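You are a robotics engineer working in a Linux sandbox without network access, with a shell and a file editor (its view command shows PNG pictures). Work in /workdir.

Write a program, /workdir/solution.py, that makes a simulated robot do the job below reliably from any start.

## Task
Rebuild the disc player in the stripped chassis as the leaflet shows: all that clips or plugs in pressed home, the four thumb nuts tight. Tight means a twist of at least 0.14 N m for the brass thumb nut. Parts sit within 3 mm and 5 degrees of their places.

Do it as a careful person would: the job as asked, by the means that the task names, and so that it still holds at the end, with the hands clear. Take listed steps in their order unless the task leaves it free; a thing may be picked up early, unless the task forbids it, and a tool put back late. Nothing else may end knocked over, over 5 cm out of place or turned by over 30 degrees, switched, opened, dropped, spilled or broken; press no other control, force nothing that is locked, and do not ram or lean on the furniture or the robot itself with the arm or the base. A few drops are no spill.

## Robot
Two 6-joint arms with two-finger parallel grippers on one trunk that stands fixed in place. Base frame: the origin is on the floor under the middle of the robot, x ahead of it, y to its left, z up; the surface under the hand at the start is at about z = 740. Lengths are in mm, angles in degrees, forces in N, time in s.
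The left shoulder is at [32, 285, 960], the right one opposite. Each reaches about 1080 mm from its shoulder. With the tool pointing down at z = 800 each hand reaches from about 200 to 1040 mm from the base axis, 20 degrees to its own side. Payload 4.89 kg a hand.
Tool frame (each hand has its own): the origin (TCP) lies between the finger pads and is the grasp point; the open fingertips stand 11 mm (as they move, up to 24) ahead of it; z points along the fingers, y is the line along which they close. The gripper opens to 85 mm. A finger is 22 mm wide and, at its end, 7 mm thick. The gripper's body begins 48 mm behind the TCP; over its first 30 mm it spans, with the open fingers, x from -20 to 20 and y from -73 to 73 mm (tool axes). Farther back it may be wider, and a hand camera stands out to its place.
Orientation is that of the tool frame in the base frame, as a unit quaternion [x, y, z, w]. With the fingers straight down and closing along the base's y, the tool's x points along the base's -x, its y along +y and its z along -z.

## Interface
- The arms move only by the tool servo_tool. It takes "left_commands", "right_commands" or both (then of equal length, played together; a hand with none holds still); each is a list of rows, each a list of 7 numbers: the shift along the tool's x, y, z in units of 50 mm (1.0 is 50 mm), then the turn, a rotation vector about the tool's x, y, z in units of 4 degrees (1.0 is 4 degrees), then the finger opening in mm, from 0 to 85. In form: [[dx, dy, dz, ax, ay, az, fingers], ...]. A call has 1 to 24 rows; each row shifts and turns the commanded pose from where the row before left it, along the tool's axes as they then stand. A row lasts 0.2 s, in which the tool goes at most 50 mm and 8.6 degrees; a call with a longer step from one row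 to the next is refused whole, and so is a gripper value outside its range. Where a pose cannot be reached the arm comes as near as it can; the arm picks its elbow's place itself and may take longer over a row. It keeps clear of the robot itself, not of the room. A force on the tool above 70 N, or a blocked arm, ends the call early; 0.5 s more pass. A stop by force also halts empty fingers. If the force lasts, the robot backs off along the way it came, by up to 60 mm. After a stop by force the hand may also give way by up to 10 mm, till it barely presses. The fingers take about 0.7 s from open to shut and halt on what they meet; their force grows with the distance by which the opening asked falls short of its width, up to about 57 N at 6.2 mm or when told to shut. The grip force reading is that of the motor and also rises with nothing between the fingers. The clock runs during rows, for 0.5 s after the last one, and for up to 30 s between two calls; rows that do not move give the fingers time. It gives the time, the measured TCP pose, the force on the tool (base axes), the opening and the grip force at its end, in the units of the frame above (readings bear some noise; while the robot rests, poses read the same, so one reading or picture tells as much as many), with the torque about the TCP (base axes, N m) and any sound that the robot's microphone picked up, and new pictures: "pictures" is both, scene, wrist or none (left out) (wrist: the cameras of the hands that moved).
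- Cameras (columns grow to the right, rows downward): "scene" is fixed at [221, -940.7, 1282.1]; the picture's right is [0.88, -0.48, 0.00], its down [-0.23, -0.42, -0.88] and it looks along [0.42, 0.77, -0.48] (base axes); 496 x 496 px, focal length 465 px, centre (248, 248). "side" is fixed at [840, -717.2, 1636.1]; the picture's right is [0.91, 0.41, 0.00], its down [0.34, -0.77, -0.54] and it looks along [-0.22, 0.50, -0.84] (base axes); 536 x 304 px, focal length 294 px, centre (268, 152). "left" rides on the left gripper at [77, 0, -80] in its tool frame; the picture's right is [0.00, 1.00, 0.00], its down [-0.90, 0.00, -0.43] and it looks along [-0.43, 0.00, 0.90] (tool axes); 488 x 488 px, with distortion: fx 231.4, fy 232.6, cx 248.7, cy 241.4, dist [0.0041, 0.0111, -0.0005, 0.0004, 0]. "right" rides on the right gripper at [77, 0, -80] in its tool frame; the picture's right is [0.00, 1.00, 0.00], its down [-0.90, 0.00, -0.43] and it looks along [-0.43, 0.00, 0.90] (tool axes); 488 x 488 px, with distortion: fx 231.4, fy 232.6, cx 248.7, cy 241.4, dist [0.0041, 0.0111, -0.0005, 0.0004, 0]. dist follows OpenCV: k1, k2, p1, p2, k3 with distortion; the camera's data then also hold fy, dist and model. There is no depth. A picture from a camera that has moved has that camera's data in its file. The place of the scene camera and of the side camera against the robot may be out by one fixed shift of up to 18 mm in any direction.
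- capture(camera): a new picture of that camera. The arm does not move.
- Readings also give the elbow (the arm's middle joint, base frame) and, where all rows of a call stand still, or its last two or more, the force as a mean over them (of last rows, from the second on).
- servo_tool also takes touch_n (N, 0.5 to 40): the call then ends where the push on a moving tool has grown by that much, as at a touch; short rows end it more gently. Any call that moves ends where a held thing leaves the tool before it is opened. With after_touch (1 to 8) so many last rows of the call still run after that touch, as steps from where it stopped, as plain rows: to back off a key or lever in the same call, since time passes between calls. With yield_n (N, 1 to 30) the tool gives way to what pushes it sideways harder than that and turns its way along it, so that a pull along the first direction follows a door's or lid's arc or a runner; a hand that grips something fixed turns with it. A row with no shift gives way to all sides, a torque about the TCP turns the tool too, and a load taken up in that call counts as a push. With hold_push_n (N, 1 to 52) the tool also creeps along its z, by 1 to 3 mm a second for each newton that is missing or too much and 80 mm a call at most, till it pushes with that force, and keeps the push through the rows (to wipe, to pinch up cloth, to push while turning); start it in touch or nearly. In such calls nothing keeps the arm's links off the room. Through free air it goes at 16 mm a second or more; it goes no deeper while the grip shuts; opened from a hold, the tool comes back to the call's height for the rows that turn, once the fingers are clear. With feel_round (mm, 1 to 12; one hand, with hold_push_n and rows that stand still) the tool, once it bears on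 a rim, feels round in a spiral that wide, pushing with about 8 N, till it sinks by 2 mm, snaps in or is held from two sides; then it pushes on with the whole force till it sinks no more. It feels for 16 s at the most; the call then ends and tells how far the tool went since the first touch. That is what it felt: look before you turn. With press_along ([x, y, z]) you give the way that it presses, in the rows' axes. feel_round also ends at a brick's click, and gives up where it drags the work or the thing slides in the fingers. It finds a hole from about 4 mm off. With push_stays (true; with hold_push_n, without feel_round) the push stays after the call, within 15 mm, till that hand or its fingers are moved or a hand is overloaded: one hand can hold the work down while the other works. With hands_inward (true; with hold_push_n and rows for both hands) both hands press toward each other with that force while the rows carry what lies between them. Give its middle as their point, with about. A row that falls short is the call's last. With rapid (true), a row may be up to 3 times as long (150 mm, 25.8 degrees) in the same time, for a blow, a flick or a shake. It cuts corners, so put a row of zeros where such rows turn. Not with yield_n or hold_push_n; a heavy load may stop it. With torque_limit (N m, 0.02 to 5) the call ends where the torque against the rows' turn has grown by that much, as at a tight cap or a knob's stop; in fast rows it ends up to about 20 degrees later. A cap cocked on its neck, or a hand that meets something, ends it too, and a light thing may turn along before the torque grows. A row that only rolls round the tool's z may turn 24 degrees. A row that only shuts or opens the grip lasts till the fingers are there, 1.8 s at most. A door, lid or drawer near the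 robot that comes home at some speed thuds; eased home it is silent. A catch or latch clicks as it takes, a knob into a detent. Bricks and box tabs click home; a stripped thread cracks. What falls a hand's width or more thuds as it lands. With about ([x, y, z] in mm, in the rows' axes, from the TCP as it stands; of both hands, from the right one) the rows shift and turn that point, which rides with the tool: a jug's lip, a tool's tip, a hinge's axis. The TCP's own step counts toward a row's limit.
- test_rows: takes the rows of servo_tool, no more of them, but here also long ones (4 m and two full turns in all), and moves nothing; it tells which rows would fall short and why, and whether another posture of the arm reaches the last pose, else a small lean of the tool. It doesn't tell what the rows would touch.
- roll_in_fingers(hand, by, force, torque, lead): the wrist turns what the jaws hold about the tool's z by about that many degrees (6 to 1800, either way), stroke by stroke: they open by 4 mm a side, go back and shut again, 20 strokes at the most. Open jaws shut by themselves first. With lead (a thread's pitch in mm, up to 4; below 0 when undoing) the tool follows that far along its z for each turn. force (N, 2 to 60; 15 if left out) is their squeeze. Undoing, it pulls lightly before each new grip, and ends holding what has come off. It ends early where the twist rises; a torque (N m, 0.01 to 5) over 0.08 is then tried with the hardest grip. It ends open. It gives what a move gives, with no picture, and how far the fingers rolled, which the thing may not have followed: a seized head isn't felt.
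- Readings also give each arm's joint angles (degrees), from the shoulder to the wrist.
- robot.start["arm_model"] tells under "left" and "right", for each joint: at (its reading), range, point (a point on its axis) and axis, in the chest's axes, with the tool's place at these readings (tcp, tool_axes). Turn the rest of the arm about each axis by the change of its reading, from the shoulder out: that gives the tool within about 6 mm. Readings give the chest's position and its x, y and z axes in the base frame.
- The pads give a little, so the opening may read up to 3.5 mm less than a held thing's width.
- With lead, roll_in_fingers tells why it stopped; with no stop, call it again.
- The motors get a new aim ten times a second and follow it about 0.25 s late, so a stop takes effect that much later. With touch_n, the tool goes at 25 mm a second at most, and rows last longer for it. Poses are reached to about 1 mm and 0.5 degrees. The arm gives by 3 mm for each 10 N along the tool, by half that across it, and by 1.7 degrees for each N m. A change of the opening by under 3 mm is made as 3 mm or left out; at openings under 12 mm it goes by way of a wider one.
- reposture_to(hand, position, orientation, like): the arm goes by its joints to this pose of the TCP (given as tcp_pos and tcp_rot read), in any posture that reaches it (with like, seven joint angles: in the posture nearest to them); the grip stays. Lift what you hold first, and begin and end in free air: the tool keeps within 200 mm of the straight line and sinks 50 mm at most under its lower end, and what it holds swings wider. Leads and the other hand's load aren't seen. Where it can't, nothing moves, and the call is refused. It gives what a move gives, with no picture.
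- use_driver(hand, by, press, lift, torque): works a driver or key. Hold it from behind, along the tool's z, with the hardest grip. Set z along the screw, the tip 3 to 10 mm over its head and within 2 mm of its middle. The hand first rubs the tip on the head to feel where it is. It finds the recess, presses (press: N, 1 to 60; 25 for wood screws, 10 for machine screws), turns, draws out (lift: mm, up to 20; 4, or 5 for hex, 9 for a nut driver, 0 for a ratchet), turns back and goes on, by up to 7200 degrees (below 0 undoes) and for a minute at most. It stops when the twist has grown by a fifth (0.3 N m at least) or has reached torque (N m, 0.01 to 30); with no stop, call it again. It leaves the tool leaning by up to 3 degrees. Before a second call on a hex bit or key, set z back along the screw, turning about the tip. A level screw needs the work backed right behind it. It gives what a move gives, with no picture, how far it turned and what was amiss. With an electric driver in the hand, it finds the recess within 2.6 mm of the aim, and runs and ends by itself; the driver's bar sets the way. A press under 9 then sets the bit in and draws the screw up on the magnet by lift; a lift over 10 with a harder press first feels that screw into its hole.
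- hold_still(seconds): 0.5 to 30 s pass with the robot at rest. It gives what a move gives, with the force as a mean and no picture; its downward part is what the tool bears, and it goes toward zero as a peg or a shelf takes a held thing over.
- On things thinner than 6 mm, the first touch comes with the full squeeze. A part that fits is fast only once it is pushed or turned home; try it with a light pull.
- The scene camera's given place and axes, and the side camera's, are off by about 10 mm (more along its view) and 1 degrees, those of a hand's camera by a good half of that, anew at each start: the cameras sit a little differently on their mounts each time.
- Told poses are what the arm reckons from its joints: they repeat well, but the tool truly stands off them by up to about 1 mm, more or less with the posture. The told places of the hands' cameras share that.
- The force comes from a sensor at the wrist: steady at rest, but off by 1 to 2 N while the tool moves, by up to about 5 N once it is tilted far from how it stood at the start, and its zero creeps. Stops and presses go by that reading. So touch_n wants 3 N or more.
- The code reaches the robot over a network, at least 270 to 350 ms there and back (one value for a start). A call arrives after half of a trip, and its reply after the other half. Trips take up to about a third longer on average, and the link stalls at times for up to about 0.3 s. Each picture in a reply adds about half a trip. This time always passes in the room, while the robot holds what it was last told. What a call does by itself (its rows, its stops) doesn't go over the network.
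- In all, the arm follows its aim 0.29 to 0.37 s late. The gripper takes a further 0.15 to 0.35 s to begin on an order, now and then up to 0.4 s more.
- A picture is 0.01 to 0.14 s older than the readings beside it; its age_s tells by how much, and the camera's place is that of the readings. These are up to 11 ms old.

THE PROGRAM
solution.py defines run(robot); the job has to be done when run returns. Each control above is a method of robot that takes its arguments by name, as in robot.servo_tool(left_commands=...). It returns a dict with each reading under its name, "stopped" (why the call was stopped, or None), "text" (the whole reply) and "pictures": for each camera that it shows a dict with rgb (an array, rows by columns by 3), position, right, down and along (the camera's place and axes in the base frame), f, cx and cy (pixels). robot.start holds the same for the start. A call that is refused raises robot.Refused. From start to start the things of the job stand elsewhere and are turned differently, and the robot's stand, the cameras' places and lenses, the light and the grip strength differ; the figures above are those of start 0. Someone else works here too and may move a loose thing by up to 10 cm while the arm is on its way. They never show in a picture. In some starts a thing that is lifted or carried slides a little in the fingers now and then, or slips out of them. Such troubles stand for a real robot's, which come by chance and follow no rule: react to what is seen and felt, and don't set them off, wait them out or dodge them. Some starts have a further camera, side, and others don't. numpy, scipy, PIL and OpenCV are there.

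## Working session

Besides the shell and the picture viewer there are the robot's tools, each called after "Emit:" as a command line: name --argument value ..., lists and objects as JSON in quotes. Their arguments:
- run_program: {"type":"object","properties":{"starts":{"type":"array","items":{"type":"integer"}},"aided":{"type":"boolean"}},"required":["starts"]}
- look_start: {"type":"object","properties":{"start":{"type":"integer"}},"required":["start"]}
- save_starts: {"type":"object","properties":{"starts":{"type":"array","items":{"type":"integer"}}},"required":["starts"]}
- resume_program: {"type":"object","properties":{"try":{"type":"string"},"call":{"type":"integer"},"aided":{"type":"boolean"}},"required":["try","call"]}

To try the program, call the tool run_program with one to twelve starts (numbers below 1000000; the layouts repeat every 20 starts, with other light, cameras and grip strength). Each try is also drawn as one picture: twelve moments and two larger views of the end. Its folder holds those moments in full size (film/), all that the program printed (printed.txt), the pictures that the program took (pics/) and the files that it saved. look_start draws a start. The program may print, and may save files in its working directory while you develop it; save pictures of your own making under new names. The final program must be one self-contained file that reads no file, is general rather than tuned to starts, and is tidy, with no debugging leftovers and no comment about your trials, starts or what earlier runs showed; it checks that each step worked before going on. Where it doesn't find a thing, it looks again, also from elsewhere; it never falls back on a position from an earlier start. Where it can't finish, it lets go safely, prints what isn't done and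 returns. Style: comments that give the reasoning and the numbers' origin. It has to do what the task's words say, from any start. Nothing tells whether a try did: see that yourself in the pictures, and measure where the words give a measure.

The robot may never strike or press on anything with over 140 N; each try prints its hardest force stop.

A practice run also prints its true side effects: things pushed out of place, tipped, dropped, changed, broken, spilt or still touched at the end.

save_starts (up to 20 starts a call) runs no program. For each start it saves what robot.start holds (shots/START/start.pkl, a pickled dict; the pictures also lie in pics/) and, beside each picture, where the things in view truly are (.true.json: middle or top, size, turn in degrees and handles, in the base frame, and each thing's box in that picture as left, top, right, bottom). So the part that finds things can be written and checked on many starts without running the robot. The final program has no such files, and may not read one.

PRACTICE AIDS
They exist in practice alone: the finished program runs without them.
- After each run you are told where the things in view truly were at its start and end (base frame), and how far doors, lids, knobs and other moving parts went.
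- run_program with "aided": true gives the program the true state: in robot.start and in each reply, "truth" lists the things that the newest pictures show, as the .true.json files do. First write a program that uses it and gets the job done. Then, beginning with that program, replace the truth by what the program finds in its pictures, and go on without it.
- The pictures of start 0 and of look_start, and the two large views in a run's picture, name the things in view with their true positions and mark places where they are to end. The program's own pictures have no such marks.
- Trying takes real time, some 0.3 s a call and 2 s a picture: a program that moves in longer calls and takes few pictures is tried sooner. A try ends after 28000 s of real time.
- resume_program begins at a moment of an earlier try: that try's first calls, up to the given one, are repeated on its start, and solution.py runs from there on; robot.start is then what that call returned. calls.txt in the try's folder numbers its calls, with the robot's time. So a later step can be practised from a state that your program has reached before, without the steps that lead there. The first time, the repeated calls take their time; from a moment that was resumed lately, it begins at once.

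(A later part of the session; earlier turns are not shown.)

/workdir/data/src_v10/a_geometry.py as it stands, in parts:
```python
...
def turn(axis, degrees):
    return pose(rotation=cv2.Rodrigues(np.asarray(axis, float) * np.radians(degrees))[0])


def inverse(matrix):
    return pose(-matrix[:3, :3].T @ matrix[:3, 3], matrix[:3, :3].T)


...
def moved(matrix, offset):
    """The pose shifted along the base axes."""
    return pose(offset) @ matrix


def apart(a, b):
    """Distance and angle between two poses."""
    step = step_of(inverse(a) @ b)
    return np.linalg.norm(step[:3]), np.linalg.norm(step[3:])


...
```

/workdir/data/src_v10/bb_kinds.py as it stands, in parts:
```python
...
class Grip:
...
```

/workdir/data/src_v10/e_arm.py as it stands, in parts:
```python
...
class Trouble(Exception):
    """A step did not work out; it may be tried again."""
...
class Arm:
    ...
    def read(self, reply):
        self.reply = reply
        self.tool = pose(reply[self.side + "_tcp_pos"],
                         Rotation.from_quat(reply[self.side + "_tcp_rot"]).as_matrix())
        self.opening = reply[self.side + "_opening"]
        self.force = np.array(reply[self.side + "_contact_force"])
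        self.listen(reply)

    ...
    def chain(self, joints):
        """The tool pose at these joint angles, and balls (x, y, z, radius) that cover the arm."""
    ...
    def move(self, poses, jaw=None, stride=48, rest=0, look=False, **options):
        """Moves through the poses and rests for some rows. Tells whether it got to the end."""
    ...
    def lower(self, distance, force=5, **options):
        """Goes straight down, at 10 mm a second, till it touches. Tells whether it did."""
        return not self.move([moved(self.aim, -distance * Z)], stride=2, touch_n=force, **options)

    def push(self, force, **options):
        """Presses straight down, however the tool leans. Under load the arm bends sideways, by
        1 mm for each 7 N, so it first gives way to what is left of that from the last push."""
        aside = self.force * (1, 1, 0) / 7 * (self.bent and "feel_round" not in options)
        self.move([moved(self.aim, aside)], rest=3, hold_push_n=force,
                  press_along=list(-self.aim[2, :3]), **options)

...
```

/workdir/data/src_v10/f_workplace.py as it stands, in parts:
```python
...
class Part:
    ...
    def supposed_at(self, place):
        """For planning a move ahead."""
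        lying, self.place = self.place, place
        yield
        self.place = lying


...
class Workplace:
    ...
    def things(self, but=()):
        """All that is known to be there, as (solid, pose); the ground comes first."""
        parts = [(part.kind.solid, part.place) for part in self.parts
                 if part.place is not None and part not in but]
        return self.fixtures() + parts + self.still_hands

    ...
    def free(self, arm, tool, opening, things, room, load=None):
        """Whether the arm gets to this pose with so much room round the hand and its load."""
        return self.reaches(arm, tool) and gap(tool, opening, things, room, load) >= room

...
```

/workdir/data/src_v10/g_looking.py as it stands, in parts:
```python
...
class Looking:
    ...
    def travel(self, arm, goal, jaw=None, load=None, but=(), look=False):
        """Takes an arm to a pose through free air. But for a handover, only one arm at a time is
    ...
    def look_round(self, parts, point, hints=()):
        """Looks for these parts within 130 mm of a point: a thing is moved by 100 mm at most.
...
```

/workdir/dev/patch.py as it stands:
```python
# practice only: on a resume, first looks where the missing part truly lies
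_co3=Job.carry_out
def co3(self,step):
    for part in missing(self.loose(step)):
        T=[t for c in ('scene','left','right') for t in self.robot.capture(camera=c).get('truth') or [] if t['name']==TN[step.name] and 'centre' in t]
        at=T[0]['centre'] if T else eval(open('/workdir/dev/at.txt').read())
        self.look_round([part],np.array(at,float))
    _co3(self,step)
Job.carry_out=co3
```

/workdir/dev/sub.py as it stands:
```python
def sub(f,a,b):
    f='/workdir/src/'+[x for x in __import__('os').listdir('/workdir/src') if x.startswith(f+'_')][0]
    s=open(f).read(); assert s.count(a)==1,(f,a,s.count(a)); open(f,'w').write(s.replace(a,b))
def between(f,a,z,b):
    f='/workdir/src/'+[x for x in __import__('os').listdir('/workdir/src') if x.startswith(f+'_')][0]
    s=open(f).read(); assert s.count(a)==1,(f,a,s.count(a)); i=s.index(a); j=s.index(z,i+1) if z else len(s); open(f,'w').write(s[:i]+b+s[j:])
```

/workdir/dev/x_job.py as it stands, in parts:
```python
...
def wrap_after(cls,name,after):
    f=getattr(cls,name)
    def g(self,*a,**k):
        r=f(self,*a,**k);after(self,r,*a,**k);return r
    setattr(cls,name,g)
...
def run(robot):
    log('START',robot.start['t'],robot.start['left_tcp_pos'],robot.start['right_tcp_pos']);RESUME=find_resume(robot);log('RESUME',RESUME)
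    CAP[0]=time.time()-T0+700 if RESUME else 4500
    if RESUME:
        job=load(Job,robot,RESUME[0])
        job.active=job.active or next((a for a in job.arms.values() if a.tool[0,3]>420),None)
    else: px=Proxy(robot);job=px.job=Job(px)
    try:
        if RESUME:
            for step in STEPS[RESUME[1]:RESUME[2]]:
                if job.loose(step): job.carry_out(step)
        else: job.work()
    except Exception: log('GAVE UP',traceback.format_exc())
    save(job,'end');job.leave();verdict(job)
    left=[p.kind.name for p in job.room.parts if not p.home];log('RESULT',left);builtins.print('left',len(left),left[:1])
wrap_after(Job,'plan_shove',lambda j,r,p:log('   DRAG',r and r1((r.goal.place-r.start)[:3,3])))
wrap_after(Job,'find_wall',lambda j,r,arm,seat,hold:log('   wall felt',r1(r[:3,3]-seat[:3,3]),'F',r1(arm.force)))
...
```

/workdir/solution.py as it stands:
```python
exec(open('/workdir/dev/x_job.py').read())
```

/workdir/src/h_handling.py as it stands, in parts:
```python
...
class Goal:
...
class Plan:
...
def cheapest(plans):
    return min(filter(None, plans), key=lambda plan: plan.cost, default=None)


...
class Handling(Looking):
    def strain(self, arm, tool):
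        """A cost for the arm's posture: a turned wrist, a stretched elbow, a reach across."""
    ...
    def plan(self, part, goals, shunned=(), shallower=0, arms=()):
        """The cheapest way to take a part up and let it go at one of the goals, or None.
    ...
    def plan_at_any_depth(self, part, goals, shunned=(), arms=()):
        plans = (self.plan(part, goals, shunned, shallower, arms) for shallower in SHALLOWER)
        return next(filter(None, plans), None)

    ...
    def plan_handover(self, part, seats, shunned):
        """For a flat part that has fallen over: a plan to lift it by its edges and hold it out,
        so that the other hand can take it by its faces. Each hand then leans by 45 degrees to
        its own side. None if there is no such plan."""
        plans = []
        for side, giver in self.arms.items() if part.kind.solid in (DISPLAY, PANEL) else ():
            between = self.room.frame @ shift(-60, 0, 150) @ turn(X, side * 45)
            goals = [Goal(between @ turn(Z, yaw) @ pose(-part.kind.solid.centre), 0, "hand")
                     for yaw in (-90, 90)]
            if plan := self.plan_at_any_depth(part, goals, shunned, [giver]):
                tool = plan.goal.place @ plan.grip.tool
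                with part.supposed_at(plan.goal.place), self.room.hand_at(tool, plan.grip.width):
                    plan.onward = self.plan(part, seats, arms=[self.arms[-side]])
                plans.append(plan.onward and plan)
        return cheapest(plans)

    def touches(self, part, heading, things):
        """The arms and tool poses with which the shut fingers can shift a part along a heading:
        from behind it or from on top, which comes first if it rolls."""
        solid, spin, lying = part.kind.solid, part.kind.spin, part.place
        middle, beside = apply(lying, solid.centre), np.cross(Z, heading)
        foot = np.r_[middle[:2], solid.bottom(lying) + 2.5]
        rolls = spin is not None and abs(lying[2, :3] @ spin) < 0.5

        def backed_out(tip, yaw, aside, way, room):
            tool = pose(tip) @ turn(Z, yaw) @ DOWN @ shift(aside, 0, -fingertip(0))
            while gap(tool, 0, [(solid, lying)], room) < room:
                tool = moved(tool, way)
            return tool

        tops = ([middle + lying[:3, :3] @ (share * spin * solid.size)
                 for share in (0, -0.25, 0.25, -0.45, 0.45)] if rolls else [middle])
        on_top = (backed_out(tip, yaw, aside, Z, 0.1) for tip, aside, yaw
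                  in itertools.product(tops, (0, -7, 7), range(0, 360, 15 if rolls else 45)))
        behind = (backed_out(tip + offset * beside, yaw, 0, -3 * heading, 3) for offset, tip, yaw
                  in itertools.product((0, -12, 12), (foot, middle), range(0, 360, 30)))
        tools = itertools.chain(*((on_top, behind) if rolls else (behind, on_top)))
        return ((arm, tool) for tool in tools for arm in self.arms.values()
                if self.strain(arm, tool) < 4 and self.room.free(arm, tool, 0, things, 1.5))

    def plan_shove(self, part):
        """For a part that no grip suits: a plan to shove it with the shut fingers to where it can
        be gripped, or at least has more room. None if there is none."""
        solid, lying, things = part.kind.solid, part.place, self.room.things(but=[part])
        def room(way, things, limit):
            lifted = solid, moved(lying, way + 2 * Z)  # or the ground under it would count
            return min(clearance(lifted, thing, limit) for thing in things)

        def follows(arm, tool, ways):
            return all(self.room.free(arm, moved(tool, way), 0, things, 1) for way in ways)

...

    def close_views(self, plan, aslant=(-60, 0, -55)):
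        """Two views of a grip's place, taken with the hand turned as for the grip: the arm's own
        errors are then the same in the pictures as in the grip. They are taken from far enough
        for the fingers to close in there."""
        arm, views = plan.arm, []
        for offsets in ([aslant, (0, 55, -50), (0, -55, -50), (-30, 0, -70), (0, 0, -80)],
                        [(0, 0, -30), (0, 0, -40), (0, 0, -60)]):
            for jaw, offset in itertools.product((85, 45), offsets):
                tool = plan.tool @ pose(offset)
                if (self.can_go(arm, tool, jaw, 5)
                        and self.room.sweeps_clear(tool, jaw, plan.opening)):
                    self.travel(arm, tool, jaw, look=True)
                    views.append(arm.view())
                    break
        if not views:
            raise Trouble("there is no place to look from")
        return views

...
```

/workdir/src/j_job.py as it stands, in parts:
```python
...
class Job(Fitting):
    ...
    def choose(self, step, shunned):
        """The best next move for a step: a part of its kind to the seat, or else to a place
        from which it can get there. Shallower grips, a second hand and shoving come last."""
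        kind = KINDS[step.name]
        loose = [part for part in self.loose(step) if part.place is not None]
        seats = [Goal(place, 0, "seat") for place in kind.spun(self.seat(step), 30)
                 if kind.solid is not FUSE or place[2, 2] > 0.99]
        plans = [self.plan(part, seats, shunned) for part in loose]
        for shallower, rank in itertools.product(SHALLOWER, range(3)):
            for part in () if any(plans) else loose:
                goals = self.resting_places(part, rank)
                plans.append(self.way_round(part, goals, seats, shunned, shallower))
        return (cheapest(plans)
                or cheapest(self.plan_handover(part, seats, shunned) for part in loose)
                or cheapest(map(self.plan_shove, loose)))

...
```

Emit:
resume_program --try "044_start158" --call 619 --aided true

```text
start 158: the program ran to its end; ended at 3050 s after 93 calls; force stops 0; side effects: none; picture: runs/056_start158/film.png
truly, at the start (base frame, mm): stripped player chassis middle [627.0, -25.0, 777.0], turned -90.0 degrees; mains switch block middle [846.0, 357.0, 759.0], turned -48.0 degrees; blue rubber damper middle [449.0, 173.0, 746.0], turned 16.0 degrees; blue rubber damper middle [458.0, 367.0, 746.0], turned 30.0 degrees; blue rubber damper middle [636.0, 406.0, 754.0], turned 125.0 degrees; blue rubber damper middle [693.0, 423.0, 749.0], turned 173.0 degrees; black disc drive middle [597.0, 260.0, 764.0], turned -90.0 degrees; blue display board middle [816.0, -419.0, 753.0], turned 125.0 degrees; black front panel middle [784.0, 15.0, 771.0], turned -90.0 degrees; brown mains board middle [734.0, 265.0, 762.0], turned 0.0 degrees; green decoder board middle [547.0, -277.0, 762.0], turned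 83.0 degrees; white ceramic fuse middle [680.0, 401.0, 751.0], turned 177.0 degrees; finned cooler middle [708.0, -390.0, 758.0], turned -150.0 degrees; tuner module middle [642.0, -374.0, 754.0], turned -146.0 degrees; brass thumb nut middle [558.0, -402.0, 754.0], turned -127.0 degrees; brass thumb nut middle [661.0, -477.0, 749.0], turned -175.0 degrees
truly, at the end (base frame, mm): stripped player chassis middle [626.0, -25.0, 777.0], turned -90.0 degrees; mains switch block middle [718.0, 112.0, 791.0], turned -90.0 degrees; blue rubber damper middle [578.0, 39.0, 769.0], turned -13.0 degrees; black disc drive middle [633.0, -17.0, 791.0], turned -90.0 degrees; blue display board middle [552.0, -141.0, 781.0], turned -90.0 degrees; black front panel middle [757.0, 24.0, 762.0], turned -87.0 degrees; brown mains board middle [634.0, 113.0, 785.0], turned -90.0 degrees; green decoder board middle [641.0, -153.0, 785.0], turned -90.0 degrees; white ceramic fuse middle [594.0, 113.0, 782.0], turned 90.0 degrees; finned cooler middle [600.0, -151.0, 786.0], turned -90.0 degrees; tuner module middle [649.0, -184.0, 790.0], turned -90.0 degrees; brass thumb nut middle [578.0, -73.0, 788.0], turned 20.0 degrees; brass thumb nut middle [578.0, 39.0, 788.0], turned -71.0 degrees; brass thumb nut middle [690.0, -73.0, 788.0], turned 144.0 degrees; brass thumb nut middle [690.0, 39.0, 788.0], turned -156.0 degrees; grey clamp bridge middle [633.0, -17.0, 806.0], turned -90.0 degrees
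left 1 ['front panel']
```

```bash
cd /workdir; grep -v "^    fit" runs/056_start158/log.txt | cut -c1-150 | head -70; tail -2 runs/056_start158/log.txt
```

```text
START 2476.2 [400.6, 330.7, 1000.4] [400.2, -331.9, 1001.2]
RESUME ('/workdir/runs/050_start158/ck619.pkl', 16, 18)
  623 t2482 l 14r j85  @ [78.3,-22.9,235.5] F [0.5,-0.7,-0.6] M [0.12,0.12,0.0] o 84.7 0.0 
   look_round [False]
CHECKPOINT 625 step 17 front panel real 41 cpu 33
PLAN front panel None
   look_along [False]
PLAN front panel None
   look_along [False]
PLAN front panel None
   look_round [False]
PLAN front panel None
   look_round ['[136.9,39.3,16.8] z[-0.9,-0.0,-0.4] x[-0.4,0.0,0.9]']
   DRAG [0.0,120.0,0.0]
PLAN front panel 2.5 right open 0 grip None -> shove from [136.9,39.3,16.8] z[-0.9,-0.0,-0.4] x[-0.4,0.0,0.9]
   seen True [137.7,39.0,14.8] z[-0.9,-0.0,-0.4] x[-0.4,0.0,0.9] truth-belief [0.5,-0.4,0.3]
  661 t2725 r 2r j0  @ [137.7,-156.9,50.4] F [0.0,-0.6,-0.3] M [0.1,0.02,0.03] o 0.0 40.0 
  662 t2728 r 6r j0 {'touch_n': 3} @ [138.0,-156.2,38.3] F [0.0,0.3,0.3] M [-0.03,0.01,0.02] o 0.0 40.4 
  663 t2730 r 24r j0 {'touch_n': 4} @ [137.7,-140.6,39.1] F [-0.1,-0.5,0.2] M [0.08,0.01,0.02] o 0.0 40.8 r10 TOUCH
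  666 t2740 l 13r j85  @ [100.5,40.2,234.8] F [0.9,-1.0,-0.5] M [0.14,0.17,-0.02] o 84.7 0.0 
   look_round [False]
PLAN front panel None
   look_round [False]
PLAN front panel None
   look_round [False]
PLAN front panel None
   look_round [False]
PLAN front panel None
   look_along [False]
PLAN front panel None
   look_along [False]
PLAN front panel None
   look_round ['[130.8,48.8,12.5] z[-1.0,-0.0,-0.3] x[-0.3,0.0,1.0]']
   DRAG [0.0,70.0,0.0]
PLAN front panel 2.7 left open 0 grip None -> shove from [130.8,48.8,12.5] z[-1.0,-0.0,-0.3] x[-0.3,0.0,1.0]
GAVE UP Traceback (most recent call last):
  File "<string>", line 65, in run
  File "<string>", line 8, in co3
  File "<string>", line 27, in co
  File "/workdir/src/j_job.py", line 128, in carry_out
    self.attempt(step, plan)
    ~~~~~~~~~~~~^^^^^^^^^^^^
  File "/workdir/src/j_job.py", line 114, in attempt
    self.see_chassis(plan.arm)
    ~~~~~~~~~~~~~~~~^^^^^^^^^^
  File "/workdir/src/g_looking.py", line 102, in see_chassis
    views = self.look_at(arm, room.chassis[:3, 3], [(-60, -60), (-60, 60)], 260)
  File "/workdir/src/g_looking.py", line 70, in look_at
    views = [self.look_from(arm, (x + dx, y + dy, height), tilt=tilt) for dx, dy in offsets]
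             ~~~~~~~~~~~~~~^^^^^^^^^^^^^^^^^^^^^^^^^^^^^^^^^^^^^^^^^^
  File "/workdir/src/g_looking.py", line 63, in look_from
    self.travel(arm, tool, jaw, look=True)
    ~~~~~~~~~~~^^^^^^^^^^^^^^^^^^^^^^^^^^^
  File "/workdir/src/g_looking.py", line 36, in travel
    arrived = arm.move(way, jaw, rest=1, look=look)
  File "/workdir/src/e_arm.py", line 128, in move
    self.read(self.robot.servo_tool(**commands, pictures=pictures, **options))
              ~~~~~~~~~~~~~~~~~~~~~^^^^^^^^^^^^^^^^^^^^^^^^^^^^^^^^^^^^^^^^^^
  File "<string>", line 13, in g
<run_path>.Stuck: dev time cap

CHECKPOINT 709 end real 708 cpu 375
TRUE {'black front panel': '[222.0,49.0,-24.0]'} unseen []
RESULT ['front panel']
TRUE {'black front panel': '[222.0,49.0,-24.0]'} unseen []
RESULT ['front panel']
```

```bash
cd /workdir && sed -n 1,396p src/d_search.py | sed -n 150,330p
```

```text
        point, and a mask of the cells where it may lie like that."""
        rest, found = rest @ pose(-solid.centre), []
        points, tangents, patches, materials = template(solid, rest)
        spots, hull = np.vstack([points, patches]), apply(rest, solid.creases(3)[0])
        # From one yaw to the next, the farthest point moves by little more than a cell.
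        arc = np.radians(period) * np.linalg.norm(spots[:, :2], axis=1).max()
        yaws = np.linspace(0, period, max(int(arc / self.cell / 1.3), 1), endpoint=False)
        for lean, base, mask in stances:
            left, top, columns, rows = cv2.boundingRect(mask.astype(np.uint8))
            for yaw in yaws if rows else ():
                turned = lean @ turn(Z, yaw)
                heights = hull @ turned[2, :3]
                if np.ptp(heights) > 90:  # nothing here is high enough to prop it up so
                    continue
                turned[2, 3] = base - heights.min()
                cells = np.rint(apply(turned, spots) / (self.cell, self.cell, self.LEVEL))
                headings = np.arctan2(tangents @ turned[1, :3], tangents @ turned[0, :3])
                sides = np.rint(headings / np.pi * self.SIDES) % self.SIDES
                score = self.tally(mask[top:top + rows, left:left + columns],
                                   cells + (left, top, 0), sides.tolist() + materials)
                for _ in range(count):
                    _, best, _, (i, j) = cv2.minMaxLoc(score)
                    place = self.frame @ shift(*self.cells[top + j, left + i], 0) @ turned @ rest
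                    found.append((best / 100 / len(points), place))
                    cv2.circle(score, (i, j), int(12 / self.cell), self.BARRED, -1)
        return found


def template(solid, rest):
    """What shows from straight above: edge points with their tangents, and patches of colour."""
    random, eye = np.random.default_rng(0), apply(inverse(rest), (0.1, 0.2, 2000))
    points, tangents = solid.outline(eye, 1.5)
    few = np.resize(random.permutation(len(points)), 100)
    patches, material, _ = surface(solid, eye, 1500)
    groups = [np.flatnonzero(material == name) for name in TONES]
    shares = np.sqrt([len(group) for group in groups])
    some = np.concatenate([group[:round(22 * share / shares.sum())]
                           for group, share in zip(groups, shares)])
    return (apply(rest, points[few]), tangents[few] @ rest[:3, :3].T,
            apply(rest, patches[some]), material[some].tolist())


def best_views(views, solid, place, things, count):
    """The views that show most of the solid, and largest."""
    shares = np.random.default_rng(0).uniform(-0.4, 0.4, (24, 3))
    spots, ranked = apply(place, solid.centre + solid.size * shares), []
    for view in views:
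        seen = apply(inverse(view.camera), spots)
        ranked.append(view.shows(seen, view.hiders(things)).mean() / np.linalg.norm(seen.mean(0)))
    return [views[k] for k in np.argsort(ranked)[::-1][:count] if ranked[k] > 0.3 * max(ranked)]


def upright_at(solid, place):
    """A frame at the solid's middle with the base's axes, as seen from the solid's own."""
    return inverse(place) @ pose(apply(place, solid.centre))


def firmness(kind, place, views, things):
    """From 0 to 1: whether edges of its own hold a part at this pose against every motion.

    What merely resembles it borrows the edges of other things, or edges that all run one way or
    lie at one end. A true part's edges are worth 0.13 or more even for the least held motion."""
    # A motion that no edge tells is not held, unless it is a round part's spin.
    spin = np.r_[0, 0, 0, 0 * Z if kind.spin is None else kind.spin]
    found, expected = 1e-3 * np.outer(spin, spin), 1e-3 * np.eye(6)
    for view in views:
        edges = view.edges(kind.solid, place, things, 4)
        if len(edges):
            weight = edges.nearest(np.zeros(len(edges)), 1.2)[1]
            for thing in things:
                weight[edges.run_along(view.known_edges(*thing))] = 0
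            found = found + (edges.slope.T * weight) @ edges.slope
            expected = expected + edges.slope.T @ edges.slope
    return min(eigh(found, expected, eigvals_only=True)[0] / 0.13, 1)


def examine(kind, place, views, things):
    """Fits a rough pose to the views. Returns how much it then looks like the part, and the pose.
    What reaches into the bench or another thing is no part, however like it looks."""
    solid = kind.solid
    views, lean = best_views(views, solid, place, things, 5), min(10, 400 / solid.extent)
    for _ in range(2):
        freedom = leeway(upright_at(solid, place), (2, 2, 2), (lean, lean, lean / 2))
        place, worth = fit(solid, place, views, freedom, things, reach=9)
    overlap = -min(solid.bottom(place) - BENCH, *(clearance((solid, place), each, -2.5)
                   for each in things if each[0] not in (HOLDERS, LEAFLET)))
    score = worth + 0.3 * likeness(solid, place, views, things) - 0.08 * (overlap - 2.5)
    return score * max(firmness(kind, place, views, things), 0.3), place


def jostle(kind, score, place, views, things):
    """Tries to better a doubtful find by fitting it from poses all round it."""
    solid = kind.solid
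    for start in kind.tumbled(place) if kind.spin is Z else ():
        score, place = max((score, place), examine(kind, start, views, things), key=first)
    for step in np.random.default_rng(0).normal(size=(12, 6)) if kind.spin is not Z else ():
        freedom = leeway(upright_at(solid, place), (4, 4, 3), [min(14, 400 / solid.extent)] * 3)
        start = place @ twist(freedom @ step)
        score, place = max((score, place), examine(kind, start, views, things), key=first)
    return score, place


def play(solid, place):
    """How far a pose that was found from afar may be off."""
    return leeway(upright_at(solid, place), (1.5, 1.5, 1), [min(4, 150 / solid.extent)] * 3)


def measure(solid, guesses, views, things):
    """Fits guesses to views from near by, and returns the best as (score, the fit's worth, pose).
    The first guess is the likeliest; another has to be clearly better."""
    tries = []
    for k, place in enumerate(guesses):
        for reach in (12, 5):
            place, worth = fit(solid, place, views, play(solid, place), things, reach)
        # Glare can spoil the colours of two views, and must not outvote a large part's many edges.
        colours = max(likeness(solid, place, views, things), -10 / solid.extent)
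        tries.append((worth + 0.3 * colours - 0.04 * bool(k), worth, place))
    return max(tries, key=first)


def by_its_buttons(place, views, things):
    """The front panel's outline does not tell which way round it is, and little of a shift along
    it. Its pale buttons settle both; where they fail to show, they are on the side not seen."""
    spots = np.array([[(-5.02, y, z + dz) for y, z in BUTTONS] for dz in (0, -9, 9)])

    def evidence(place):
        total = 0.3 * (place[1, 1] + place[2, 2])  # in doubt, it is turned as in its holder
        for view in views:
            local = inverse(view.camera) @ place
            seen = apply(local, spots)
            if unit(seen[0, 1]) @ local[:3, 0] > 0.3:
                middle, below, above = view.tones(seen)[..., 0]
                shown = view.shows(np.vstack(seen), view.hiders(things)).reshape(3, -1).all(0)
                total += (np.clip(middle - np.maximum(below, above), 0, 0.6) - 0.15) @ shown
        return total

    middle = pose(PANEL.centre)
    ways = [place] + [place @ middle @ turn(axis, 180) @ inverse(middle) for axis in (X, Y, Z)]
    near = max(ways, key=evidence)
    best = max((each @ shift(0, y, 0) for each in ways for y in range(-40, 41, 2)), key=evidence)
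    return best if evidence(best) > max(evidence(near) + 0.4, 1) else near


def by_its_hole(place, views):
    """A nut's wheel fits the pictures either way round. Its dark hole tells where the boss is,
    since the hole's mouth stands 3.5 mm off the wheel on that side."""
    bore = [radius * turn(Z, phase)[:3, 0] for radius in (0.8, 1.8) for phase in range(0, 360, 45)]

    def brightness(place):
        total = 0
        for view in views:
            local = inverse(view.camera) @ place
            mouth = NUT.size[2] * (local[:3, 3] @ local[:3, 2] < 0)
            total += view.tones(apply(local, bore + mouth * Z))[:, 0].sum()
        return total

    wheel = pose(NUT.middle[0])
    return min((place, place @ wheel @ turn(X, 180) @ inverse(wheel)), key=brightness)


def on_the_bench(kind, relief, heights):
    """The stances of a part outside the chassis; across the mat's edge it leans to the bench."""
    bare = np.isinf(heights)
    stances = [(LEVEL, base, bare) for base in kind.bases]
    for (axis, end), degrees in itertools.product(np.ndindex(2, 2), kind.leans):
        outward = (2 * end - 1) * (relief.cells[..., axis] - MAT[end, axis])
        astride = (outward > -4) & (outward < min(kind.solid.extent, 30) + 2)
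        lean = turn(np.cross(Z, np.eye(3)[axis]), (2 * end - 1) * degrees)
        stances.append((lean, -MAT_THICKNESS, bare & astride))
    return stances


def in_the_chassis(kind, relief, heights):
    """The stances of a part that has dropped into the chassis. The panel stays on top of it."""
    if kind.solid is PANEL:
        return [(turn(X, degrees), base, np.isfinite(heights))
                for degrees in (-4, 0, 4) for base in (40, 50, 59)]
    return [(LEVEL, deck, np.abs(heights - deck) < 4) for deck in DECKS]


def askew(kind, relief, heights):
```

```bash
cd /workdir && cat dev/t_put.py; cat /tmp/t12.py; sed -n 1,218p src/bb_kinds.py | grep -n "Kind(\"display\"" -A22
```

```text
exec(open('/workdir/dev/t_re.py').read())
def put(run,ck,k,c,z,x):
    job=job_ck(run,ck);p=job.room.parts[k];z=unit(np.array(z,float));x=np.array(x,float);x=unit(x-z*(x@z))
    p.place=job.room.frame@pose(c,np.c_[x,np.cross(z,x),z])@pose(-p.kind.solid.centre);return job,p
def tell(job,k):
    t=time.time();plan=job.choose(STEPS[k],());F=inverse(job.room.frame)
    print(plan and (plan.arm.side,gname(plan),plan.goal.kind,round(plan.cost,1),(F@plan.tool)[:3,3].round(),(F@plan.tool)[:3,2].round(2),(plan.goal.place-plan.start)[:3,3].round()),f'{time.time()-t:.0f}s',flush=True);return plan
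exec(open('/workdir/dev/t_put.py').read())
for a in [('044_start150',484,16,(-56.9,-187.4,16.7),(0,0.41,0.91),(0,-0.91,0.41)),('044_start151',488,16,(179.5,-337.4,18.2),(0.1,1,-0.04),(-0.4,0,-0.9)),('044_start156',841,16,(-86.3,-8,20.1),(-1,0,0),(0,0,1)),('044_start158',552,17,(138.2,38.6,15.1),(-0.9,0,-0.42),(-0.42,0,0.9)),('044_start160',547,17,(131.2,20.6,12.4),(0.92,0,0.38),(0.38,0,-0.92)),('044_start154',539,17,(69,8,55.5),(1,0,0),(0,0.06,-1))]:
    job,p=put(*a);tell(job,a[2])
127:    Kind("display", DISPLAY, -1, UPRIGHT + [(turn(Y, 90), 360)],
128-         grips((-3.9, 0, 23), [X], 9.4, aside=(-24, 24))
129-         + grips((-9.6, 0, 14.4), [Y], 71.6, (1, 0, -1), short=10)
130-         + turning_grips((-1.8, 0, 22.2), [Z], 20.3, X, aside=(-20, 20))
131-         + turning_grips((-6.5, 0, 18), [Z], 36, -X, aside=(-38, -18, 18, 38))
132-         + sum((turning_grips((-2.5, way * 38, 18), [Z], 36, (-1, -way * 0.6, 0), cost=5)
133-                for way in (-1, 1)), []),
134-         entry=20.4, top=((0, 0, 36), [Y]), leans=(10,), falls=[(turn(Y, -90), 360)]),
135-    Kind("clamp bridge", BRIDGE, -1, [(LEVEL, 180)],
136-         grips((0, 0, 5), [X], 31.8) + grips((0, 0, 9), ALL_ROUND, 31.8, cost=0.7)
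137-         + turning_grips((5.5, 0, 8.8), [Y], 31.8, (0.3, 0, -1)),
138-         entry=7.5, catch=2.5, top=((0, 0, 14), ALL_ROUND), twins=[HALF_TURN], leans=(8, 18, 30)),
139-    Kind("cooler", COOLER, -1, [(LEVEL, 180), (turn(Y, 90), 360)],
140-         grips((0, 0, 9), [Y], 30) + grips((0, 0, 9), [X], 28, cost=0.5)
141-         + turning_grips((0, 0, 11), [Y], 30, (0.36, 0, -1))
142-         + turning_grips((0, 0, 11), [X], 28, (0, 0.36, -1))
143-         + turning_grips((3, 0, 11.5), [Y], 30, (1, 0, -1), cost=1)
144-         + turning_grips((5, 0, 7), [Y], 54, (1, 0, 1), cost=1),
145-         entry=6.7, catch=1.5, top=((0, 0, 21), [X, Y]), twins=[HALF_TURN], leans=(18,),
146-         falls=[(turn(Y, 180), 180)]),
147-    Kind("switch", SWITCH, 1, UPRIGHT + ON_A_SIDE + [(turn(Y, -90), 360)],
148-         grips((-18.5, 0, 9), [Y], 23.6) + grips((-18.5, 0, 16), [Y], 23.6, cost=0.5)
149-         + turning_grips((-17, 0, 13), [Y], 23.6, (0.36, 0, -1))
```

```bash
cd /workdir && python3 - <<'E'
exec(open('dev/sub.py').read())
sub('h','''        """The arms and tool poses with which the shut fingers can shift a part along a heading:
        from behind it or from on top, which comes first if it rolls."""''','''        """The arms and tool poses with which the shut fingers can shift a part along a heading,
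        and their costs. What rolls is best drawn from on top, the rest pushed from behind."""''')
sub('h','''        tools = itertools.chain(*((on_top, behind) if rolls else (behind, on_top)))
        return ((arm, tool) for tool in tools for arm in self.arms.values()
                if self.strain(arm, tool) < 4 and self.room.free(arm, tool, 0, things, 1.5))

    def plan_shove(self, part):''','''        groups = zip((0, 20), (on_top, behind) if rolls else (behind, on_top))
        return ((arm, tool, cost) for cost, tools in groups for tool in tools
                for arm in self.arms.values()
                if self.strain(arm, tool) < 4 and self.room.free(arm, tool, 0, things, 1.5))

    def plan_shove(self, part, shunned):''')
between('h','        def follows(arm, tool, ways):','    def close_views','''        plans = []
        for length, degrees in itertools.product((30, 70, 120), range(0, 360, 30)):
            if not degrees and any(plan.cost < 20 for plan in plans):
                break
            heading = turn(Z, degrees)[:3, 0]
            ways = np.outer(np.linspace(6, length, length // 10), heading)
            if min(room(way, things, 0) for way in ways) < room(0, things, 0) - 0.3:
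                continue
            for arm, tool, cost in self.touches(part, heading, things):
                if all(self.room.free(arm, moved(tool, way), 0, things, 1) for way in ways):
                    break
            else:
                continue
            goal = Goal(moved(lying, ways[-1]), 0, "shove")
            with part.supposed_at(goal.place):
                onward = self.plan_at_any_depth(part, [goal])
            gain = room(ways[-1], things[1:], 40) - room(0, things[1:], 40)
            if onward or gain > 3:
                cost += onward.cost if onward else 100 - gain
                cost += 50 * sum(apart(tool, each)[0] < 10 for each in shunned)
                plans.append(Plan(cost, part, arm, Grip(inverse(lying) @ tool), lying, 0, goal))
        return cheapest(plans)

    def shove(self, plan):
        """Fingers that land on the part draw it along under 4 N; beside it, they just push."""
        arm, part, way = plan.arm, plan.part, (plan.goal.place - plan.start)[:3, 3] * (1, 1, 0)
        on_top = gap(plan.tool, 0, [(part.kind.solid, plan.start)], 3) < 2.9
        self.travel(arm, moved(plan.tool, 12 * Z), 0)
        arm.lower(15 if on_top else 12, 3)
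        force = {"hold_push_n": 4} if on_top else {"touch_n": 8}
        arm.move([moved(arm.aim, way)], stride=2, **force)
        way = (arm.tool - plan.tool)[:3, 3] * (1, 1, 0)
        arm.move([moved(arm.aim, 25 * Z)], stride=5)
        part.place, hints = None, [moved(plan.start, share * way) for share in (0, 0.5, 0.9)]
        self.look_round([part], hints[1][:3, 3], hints)
        if part.place is not None and max(part.kind.apart(part.place, plan.start)) < 4:
            raise Trouble("it did not follow the fingers")

''')
sub('j','''or cheapest(map(self.plan_shove, loose)))''','''or cheapest(self.plan_shove(part, shunned) for part in loose))''')
s=open('dev/x_job.py').read()
s=s.replace("wrap_after(Job,'plan_shove',lambda j,r,p:","wrap_after(Job,'plan_shove',lambda j,r,p,*a:")
open('dev/x_job.py','w').write(s)
s=open('/tmp/t12.py').read()
s=s.replace("for a in [","for a in [('044_start150',484,16,(-56,-217,4.7),(0,1,0),(0,0,-1)),")
open('/tmp/t12.py','w').write(s)
E
python3 dev/lint.py; time python3 /tmp/t12.py
```

```text
unused in_the_chassis {'relief'}
unused askew {'relief'}
('right', None, 'shove', np.float64(1.2), array([-117., -196.,   27.]), array([-0.,  0., -1.]), array([ 26., -15.,   0.])) 3s
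('right', None, 'shove', np.float64(21.3), array([ -57., -194.,   60.]), array([-0.,  0., -1.]), array([   0., -120.,    0.])) 11s
('right', None, 'shove', np.float64(62.6), array([ 113., -349.,   42.]), array([ 0., -0., -1.]), array([70.,  0.,  0.])) 5s
('left', None, 'shove', np.float64(9.9), array([-98., -77.,  42.]), array([-0., -0., -1.]), array([ 0., 70.,  0.])) 8s
('right', None, 'shove', np.float64(2.7), array([ 138., -156.,   39.]), array([-0., -0., -1.]), array([  0., 120.,   0.])) 3s
('right', None, 'shove', np.float64(2.8), array([ 130., -174.,   37.]), array([ 0., -0., -1.]), array([  0., 120.,   0.])) 7s
('left', '8-3', 'hand', np.float64(3.3), array([69., 97., 82.]), array([-0.  ,  0.06, -1.  ]), array([-106.,    9.,   78.])) 0s
real	0m38.356s
user	0m38.296s
sys	0m0.171s
```

```bash
cd /workdir && python3 - <<'E'
exec(open('dev/sub.py').read())
sub('h','''                cost += onward.cost if onward else 100 - gain
''','''                cost += length / 100 + (onward.cost if onward else 100 - gain)
''')
E
sed -i 's/T0+700 if RESUME/T0+900 if RESUME/' dev/x_job.py; echo "[765,-60,763]" > dev/at.txt
```

```text
(no output)
```

Emit:
resume_program --try "044_start158" --call 619 --aided true

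```text
start 158: the program ran to its end; ended at 3136 s after 98 calls; force stops 0; side effects: none; picture: runs/057_start158/film.png
truly, at the start (base frame, mm): stripped player chassis middle [627.0, -25.0, 777.0], turned -90.0 degrees; mains switch block middle [846.0, 357.0, 759.0], turned -48.0 degrees; blue rubber damper middle [449.0, 173.0, 746.0], turned 16.0 degrees; blue rubber damper middle [458.0, 367.0, 746.0], turned 30.0 degrees; blue rubber damper middle [636.0, 406.0, 754.0], turned 125.0 degrees; blue rubber damper middle [693.0, 423.0, 749.0], turned 173.0 degrees; black disc drive middle [597.0, 260.0, 764.0], turned -90.0 degrees; blue display board middle [816.0, -419.0, 753.0], turned 125.0 degrees; black front panel middle [784.0, 15.0, 771.0], turned -90.0 degrees; brown mains board middle [734.0, 265.0, 762.0], turned 0.0 degrees; green decoder board middle [547.0, -277.0, 762.0], turned 83.0 degrees; white ceramic fuse middle [680.0, 401.0, 751.0], turned 177.0 degrees; finned cooler middle [708.0, -390.0, 758.0], turned -150.0 degrees; tuner module middle [642.0, -374.0, 754.0], turned -146.0 degrees; brass thumb nut middle [558.0, -402.0, 754.0], turned -127.0 degrees; brass thumb nut middle [661.0, -477.0, 749.0], turned -175.0 degrees
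truly, at the end (base frame, mm): stripped player chassis middle [626.0, -25.0, 777.0], turned -90.0 degrees; mains switch block middle [718.0, 112.0, 791.0], turned -90.0 degrees; blue rubber damper middle [578.0, 39.0, 769.0], turned -13.0 degrees; black disc drive middle [633.0, -17.0, 791.0], turned -90.0 degrees; blue display board middle [552.0, -141.0, 781.0], turned -90.0 degrees; black front panel middle [765.0, 14.0, 763.0], turned -89.0 degrees; brown mains board middle [634.0, 113.0, 785.0], turned -90.0 degrees; green decoder board middle [641.0, -153.0, 785.0], turned -90.0 degrees; white ceramic fuse middle [594.0, 113.0, 782.0], turned 90.0 degrees; finned cooler middle [600.0, -151.0, 786.0], turned -90.0 degrees; tuner module middle [649.0, -184.0, 790.0], turned -90.0 degrees; brass thumb nut middle [578.0, -73.0, 788.0], turned 20.0 degrees; brass thumb nut middle [578.0, 39.0, 788.0], turned -71.0 degrees; brass thumb nut middle [690.0, -73.0, 788.0], turned 144.0 degrees; brass thumb nut middle [690.0, 39.0, 788.0], turned -156.0 degrees; grey clamp bridge middle [633.0, -17.0, 806.0], turned -90.0 degrees
left 1 ['front panel']
```

```bash
cd /workdir; grep -v "^    fit" runs/057_start158/log.txt | grep -v "^  File\|^    " | cut -c1-150 | head -60; tail -2 runs/057_start158/log.txt; echo "[671,-262,764]" > dev/at.txt
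```

```text
START 2476.2 [400.6, 330.7, 1000.4] [400.2, -331.9, 1001.2]
RESUME ('/workdir/runs/050_start158/ck619.pkl', 16, 18)
  623 t2482 l 14r j85  @ [78.6,-22.6,235.3] F [0.5,-0.7,-0.3] M [0.11,0.13,-0.01] o 84.7 0.0 
   look_round [False]
CHECKPOINT 625 step 17 front panel real 31 cpu 22
PLAN front panel None
   look_along [False]
PLAN front panel None
   look_along [False]
PLAN front panel None
   look_round [False]
PLAN front panel None
   look_round [False]
PLAN front panel None
   look_round [False]
PLAN front panel None
   look_round [False]
PLAN front panel None
   look_round [False]
PLAN front panel None
   look_along [False]
PLAN front panel None
   look_along [False]
PLAN front panel None
   look_round [False]
PLAN front panel None
   look_round [False]
PLAN front panel None
   look_round [False]
PLAN front panel None
   look_round [False]
PLAN front panel None
   look_round [False]
PLAN front panel None
GAVE UP Traceback (most recent call last):
<run_path>.Stuck: it was not found, or cannot be taken as it lies

CHECKPOINT 713 end real 824 cpu 461
TRUE {'black front panel': '[230.0,39.0,-23.0]'} unseen []
RESULT ['front panel']
TRUE {'black front panel': '[230.0,39.0,-23.0]'} unseen []
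RESULT ['front panel']
```

Emit:
resume_program --try "044_start150" --call 574 --aided true

```text
start 150: the program ran to its end; ended at 2954 s after 145 calls; force stops 0; side effects: none; picture: runs/058_start150/film.png
truly, at the start (base frame, mm): stripped player chassis middle [727.0, -75.0, 777.0], turned -90.0 degrees; mains switch block middle [840.0, 347.0, 762.0], turned 78.0 degrees; blue rubber damper middle [604.0, 134.0, 746.0], turned -65.0 degrees; blue rubber damper middle [502.0, 119.0, 746.0], turned -77.0 degrees; blue rubber damper middle [913.0, 161.0, 754.0], turned -34.0 degrees; blue rubber damper middle [900.0, 373.0, 747.0], turned 2.0 degrees; black disc drive middle [697.0, 210.0, 764.0], turned -90.0 degrees; blue display board middle [874.0, -296.0, 753.0], turned -84.0 degrees; black front panel middle [884.0, -35.0, 771.0], turned -90.0 degrees; brown mains board middle [834.0, 215.0, 762.0], turned 0.0 degrees; green decoder board middle [700.0, -337.0, 762.0], turned -90.0 degrees; white ceramic fuse middle [897.0, 290.0, 751.0], turned -2.0 degrees; finned cooler middle [814.0, -313.0, 758.0], turned -90.0 degrees; tuner module middle [759.0, -405.0, 754.0], turned 165.0 degrees; brass thumb nut middle [786.0, -442.0, 754.0], turned 105.0 degrees; brass thumb nut middle [604.0, -506.0, 748.0], turned -124.0 degrees
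truly, at the end (base frame, mm): stripped player chassis middle [727.0, -75.0, 777.0], turned -90.0 degrees; mains switch block middle [819.0, 63.0, 791.0], turned -90.0 degrees; black disc drive middle [735.0, -67.0, 791.0], turned -90.0 degrees; blue display board middle [653.0, -191.0, 781.0], turned -90.0 degrees; black front panel middle [636.0, -75.0, 786.0], turned -90.0 degrees; brown mains board middle [735.0, 63.0, 785.0], turned -90.0 degrees; green decoder board middle [742.0, -203.0, 785.0], turned -90.0 degrees; white ceramic fuse middle [695.0, 63.0, 782.0], turned -90.0 degrees; finned cooler middle [701.0, -201.0, 786.0], turned -90.0 degrees; tuner module middle [750.0, -234.0, 790.0], turned -90.0 degrees; brass thumb nut middle [791.0, -11.0, 788.0], turned 139.0 degrees; brass thumb nut middle [679.0, -123.0, 788.0], turned -155.0 degrees; brass thumb nut middle [679.0, -11.0, 788.0], turned 169.0 degrees; brass thumb nut middle [791.0, -123.0, 788.0], turned -45.0 degrees; grey clamp bridge middle [735.0, -67.0, 806.0], turned -90.0 degrees
left 0 []
```

```bash
cd /workdir; grep -v "^    fit" runs/058_start150/log.txt | grep -v "^  [0-9]" | cut -c1-150 | head -40; tail -2 runs/058_start150/log.txt
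```

```text
START 2402.5 [399.1, 328.2, 999.1] [725.7, -138.1, 911.5]
RESUME ('/workdir/runs/053_start150/ck574.pkl', 16, 18)
   look_round ['[-56.8,-187.4,15.8] z[0.0,0.4,0.9] x[0.0,-0.9,0.4]']
CHECKPOINT 581 step 16 display real 32 cpu 18
   DRAG [0.0,-70.0,0.0]
PLAN display 21.9 right open 0 grip None -> shove from [-56.8,-187.4,15.8] z[0.0,0.4,0.9] x[0.0,-0.9,0.4]
   seen True [-57.1,-187.6,16.1] z[-0.0,0.4,0.9] x[-0.0,-0.9,0.4] truth-belief [0.6,0.5,0.3]
   look_round ['[-56.6,-217.3,4.9] z[0.0,1.0,-0.0] x[-0.0,-0.0,-1.0]']
   DRAG [26.0,-15.0,0.0]
PLAN display 1.6 right open 0 grip None -> shove from [-56.6,-217.3,4.9] z[0.0,1.0,-0.0] x[-0.0,-0.0,-1.0]
   seen True [-56.5,-216.7,4.8] z[-0.0,1.0,-0.0] x[0.0,-0.0,-1.0] truth-belief [-0.1,-0.4,0.6]
   look_round ['[-50.0,-220.5,5.1] z[-0.0,1.0,-0.0] x[-0.0,-0.0,-1.0]']
   DRAG [26.0,-15.0,0.0]
PLAN display 1.2 right open 0 grip None -> shove from [-50.0,-220.5,5.1] z[-0.0,1.0,-0.0] x[-0.0,-0.0,-1.0]
   seen True [-49.8,-220.0,4.7] z[-0.0,1.0,-0.0] x[0.0,-0.0,-1.0] truth-belief [-0.8,-0.1,0.6]
   look_round ['[-42.9,-223.6,5.4] z[-0.0,1.0,0.0] x[-0.0,0.0,-1.0]']
   DRAG [26.0,-15.0,0.0]
PLAN display 1.1 right open 0 grip None -> shove from [-42.9,-223.6,5.4] z[-0.0,1.0,0.0] x[-0.0,0.0,-1.0]
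   seen True [-42.9,-223.3,4.7] z[-0.0,1.0,-0.0] x[0.0,-0.0,-1.0] truth-belief [0.3,0.2,0.6]
   look_round ['[-27.8,-225.1,5.6] z[-0.0,1.0,-0.0] x[-0.0,-0.0,-1.0]']
   DRAG [26.0,-15.0,0.0]
PLAN display 1.1 right open 0 grip None -> shove from [-27.8,-225.1,5.6] z[-0.0,1.0,-0.0] x[-0.0,-0.0,-1.0]
   seen True [-27.6,-224.6,4.8] z[-0.0,1.0,0.0] x[0.0,0.0,-1.0] truth-belief [-0.0,-0.6,0.6]
   look_round ['[-15.2,-225.3,5.2] z[-0.0,1.0,-0.0] x[-0.0,-0.0,-1.0]']
   DRAG [26.0,-15.0,0.0]
PLAN display 1.1 right open 0 grip None -> shove from [-15.2,-225.3,5.2] z[-0.0,1.0,-0.0] x[-0.0,-0.0,-1.0]
   seen True [-15.1,-224.7,4.7] z[-0.0,1.0,0.0] x[-0.0,0.0,-1.0] truth-belief [-0.5,-0.5,0.7]
   look_round ['[-3.1,-225.7,5.5] z[-0.0,1.0,-0.0] x[-0.0,-0.0,-1.0]']
   DRAG [26.0,-15.0,0.0]
PLAN display 1.1 right open 0 grip None -> shove from [-3.1,-225.7,5.5] z[-0.0,1.0,-0.0] x[-0.0,-0.0,-1.0]
   seen True [-2.8,-225.1,4.8] z[0.0,1.0,0.0] x[-0.0,0.0,-1.0] truth-belief [0.2,-0.1,0.6]
   look_round ['[17.9,-228.9,5.4] z[0.0,1.0,-0.0] x[0.0,-0.0,-1.0]']
PLAN display 9.1 right open 23.3 grip 4 -> mat from [17.9,-228.9,5.4] z[0.0,1.0,-0.0] x[0.0,-0.0,-1.0]
   seen True [18.0,-229.3,4.7] z[0.0,1.0,0.0] x[-0.0,0.0,-1.0] truth-belief [0.4,0.0,0.7]
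PLAN display 3.7 right open 83.6 grip 3 -> seat from [-70.0,-285.0,4.7] z[-0.5,0.9,0.0] x[-0.0,0.0,-1.0]
   seen True [-69.8,-284.7,4.7] z[-0.5,0.9,0.0] x[-0.0,0.0,-1.0] truth-belief [0.0,0.7,0.7]
     off seat hover [-0.1,0.1,23.8] [0.3,0.0,0.2]
     off seat sunk True [0.2,0.1,8.4] [0.3,0.0,0.2]
   seated 0.1 truth-belief [-0.8,-0.5,0.4]
CHECKPOINT 683 step 17 front panel real 575 cpu 195
TRUE {} unseen []
RESULT []
```

```bash
cd /workdir && cat dev/t_fell.py dev/t_re.py; sed -n 330,396p src/d_search.py; grep -n "Kind(\"front panel\"" -A10 src/bb_kinds.py; ls runs/057_start158/pics | grep png | head -20 | tr '\n' ' '
```

```text
# python3 dev/t_fell.py WHAT RUN... : search again in the four views after each DROP, then plan
exec(open('/workdir/dev/t_re.py').read())
import re
def pics_after(run,job,line):
    m=re.search(r'@ (\S+)',line);tcp=apply(job.room.frame,eval(m[1]));side={'l':'left','r':'right'}[line.split()[2]];n=int(line.split()[0])
    fs=sorted(_g.glob(f'/workdir/runs/{run}/pics/*_{side}.json'),key=lambda f:int(os.path.basename(f).split('_')[0]));N=[int(os.path.basename(f).split('_')[0]) for f in fs]
    arm=job.arms[1 if side=='left' else -1]
    d=[np.linalg.norm((told_place(json.load(open(f)))@inverse(arm.eye.told))[:3,3]-tcp)+1e3*(k<n and 'RESUME None' in open(f'/workdir/runs/{run}/log.txt').readline()) for f,k in zip(fs,N)];i=int(np.argmin(d));return N[i:i+4]
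if __name__=='__main__':
  for run in A[1:]:
    L=open(f'/workdir/runs/{run}/log.txt').read().split('\n')
    for i,l in enumerate(L):
        if l.startswith('DROP '+A[0]):
            _,ck,_,k=next(x for x in L[i::-1] if x.startswith('CHECKPOINT')).split()[:4];job=job_ck(run,ck);k=int(k)
            nums=pics_after(run,job,next(x for x in L[i+3:] if 'j85' in x));x,y,_=eval(l.split()[-1]);p=job.room.parts[k];p.place=None;t=time.time()
            job.find([p],run_views(job,run,nums),((x-130,y-130),(x+130,y+130)),True);print(run,nums,show(job,p),f'{time.time()-t:.0f}s',end=' ');t=time.time()
            plan=job.choose(STEPS[k],());print(plan and (plan.arm.side,gname(plan),plan.goal.kind,round(plan.cost,1)),f'{time.time()-t:.0f}s',flush=True)
exec(open('/workdir/dev/ck.py').read())
def show(job,p): return p.place is not None and (apply(inverse(job.room.frame)@p.place,p.kind.solid.centre).round(1),(inverse(job.room.frame)@p.place)[:3,2].round(2),(inverse(job.room.frame)@p.place)[:3,0].round(2))
_s=search
def search(kind,count,lists,views,things):
    r=_s(kind,count,lists,views,things)
    if r: print('   scores',[float(round(examine(kind,p,views,things)[0],2)) for p in r],end=' ')
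    return r
def again(run,ck,k,calls,area,fallen=True,hint=False):
    job=job_ck(run,ck);p=job.room.parts[k];p.place=None;V=run_views(job,run,calls);t=time.time()
    if len(area)==2 and np.isscalar(area[0]): x,y=area;area=((x-130,y-130),(x+130,y+130))
    job.find([p],V,area,fallen,[job.seat(STEPS[k])] if hint else ());print(run,len(V),p.kind.name,show(job,p),f'{time.time()-t:.0f}s')
def askew(kind, relief, heights):
    """The stances of a part that has come down with one end on something; a round one rolls off."""
    leans = itertools.product((X, Y), (-45, -30, -15, 15, 30, 45)) if kind.spin is None else ()
    return [(turn(axis, degrees), base, mask) for axis, degrees in leans
            for base, mask in ((0, np.isinf(heights)), (FLOOR, np.isfinite(heights)))]


def candidates(kind, rests, relief, stances, count):
    """Rough poses of a kind of part: a list for each of count spots, the likeliest first."""
    solid, found = kind.solid, []
    for rotation, period in rests:
        found += relief.matches(solid, rotation, period, stances, min(count, 7))
    spots, middles = [], np.zeros((0, 3))
    for score, place in sorted(found, key=first, reverse=True)[:1500]:
        gaps = np.linalg.norm(middles - apply(place, solid.centre), axis=1)
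        if not len(gaps) or gaps.min() > max(12, 0.6 * solid.extent):
            if len(spots) < count and score > 0.1:
                spots.append([(score, place)])
                middles = np.vstack([middles, apply(place, solid.centre)])
        else:
            spot = spots[gaps.argmin()]
            if (len(spot) < 4 and score > 0.75 * spot[0][0]
                    and all(kind.apart(place, other)[1] > 22 for _, other in spot)):
                spot.append((score, place))
    return [[place for _, place in spot] for spot in spots]


def search(kind, count, lists, views, things):
    """The poses, best first, at which the views show a part of this kind that is not among the
    things. The lists of candidates are gone through side by side, until count are certain.
    Parts score 0.3 to 0.85, and what merely resembles them 0.3 at most."""
    found, doubtful, known = [], [], [place for solid, place in things if solid is kind.solid]

    def scoring(least):
        kept = []
        for score, place in sorted(found, key=first, reverse=True):
            if score > least and all(kind.apart(place, other)[0] > 10 for other in known + kept):
                kept.append(place)
        return kept

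    for rank, spots in enumerate(itertools.zip_longest(*lists)):
        if rank > count and len(scoring(0.36)) >= count:
            break
        for spot in filter(None, spots):
            score, place = max((examine(kind, place, views, things) for place in spot), key=first)
            if kind.solid is PANEL:
                score, place = examine(kind, by_its_buttons(place, views, things), views, things)
            if score < 0.36:
                doubtful.append((score, place))
            elif score < 0.42 or angle(place[:3, 2], Z) > 10:
                found.append(jostle(kind, score, place, views, things))
            else:
                found.append((score, place))
    for score, place in sorted(doubtful, key=first, reverse=True)[:count + 4]:
        if score > 0.04 and len(scoring(0.36)) < count:
            found.append(jostle(kind, score, place, views, things))
    return scoring(0.27)


def find_chassis(views):
    """The chassis's rough pose, its open side toward the robot. Its mat lies on the bench."""
    within_reach = (320, -440), (1000, 440)
    relief = Relief(views, shift(0, 0, BENCH + MAT_THICKNESS), within_reach, [], cell=4)
    anywhere = [(LEVEL, CHASSIS.low[:, 2].min(), np.ones(relief.cells.shape[:2], bool))]
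    _, place = max((relief.matches(CHASSIS, turn(Z, yaw), 0, anywhere, 1)[0]
                    for yaw in np.arange(-12, 13, 1.5)), key=first)
    return fit_chassis(place, views, (10, 6))
115:    Kind("front panel", PANEL, 0, UPRIGHT,
116-         grips((0, 0, 30), [X], 10)
117-         + sum((turning_grips((way * 4, y, 23), [Z], 46, way * X, cost=abs(y) / 100)
118-                for way in (-1, 1) for y in (-90, -45, 45, 90)), []),
119-         entry=44, top=((0, 0, 46), [X, Y]), bases=(0,),
120-         falls=[(turn(Z, -25) @ turn(Y, roll), 50) for roll in (-90, 90)]),  # it keeps its heading
121-    Kind("drive", DRIVE, 1, UPRIGHT, grips((0, 0, 15.5), ALL_ROUND, 28.3), entry=17),
122-    Kind("decoder board", DECODER, -1, UPRIGHT, grips((0, 0, 12), ALL_ROUND, 20),
123-         entry=6.5, catch=1.5, top=((0, 0, 27.6), ALL_ROUND)),
124-    Kind("mains board", MAINS, 1, UPRIGHT,
125-         grips((3.9, 0, 11), [Y], 26.2) + grips((3.9, 0, 11), [X], 27.4),
683_scene.png 684_scene.png 685_left.png 686_right.png 687_left.png 688_left.png 689_left.png 690_left.png 691_left.png 692_left.png 693_left.png 694_left.png 695_left.png 696_left.png 697_left.png 698_left.png 700_right.png 701_right.png 702_right.png 703_right.png 
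```

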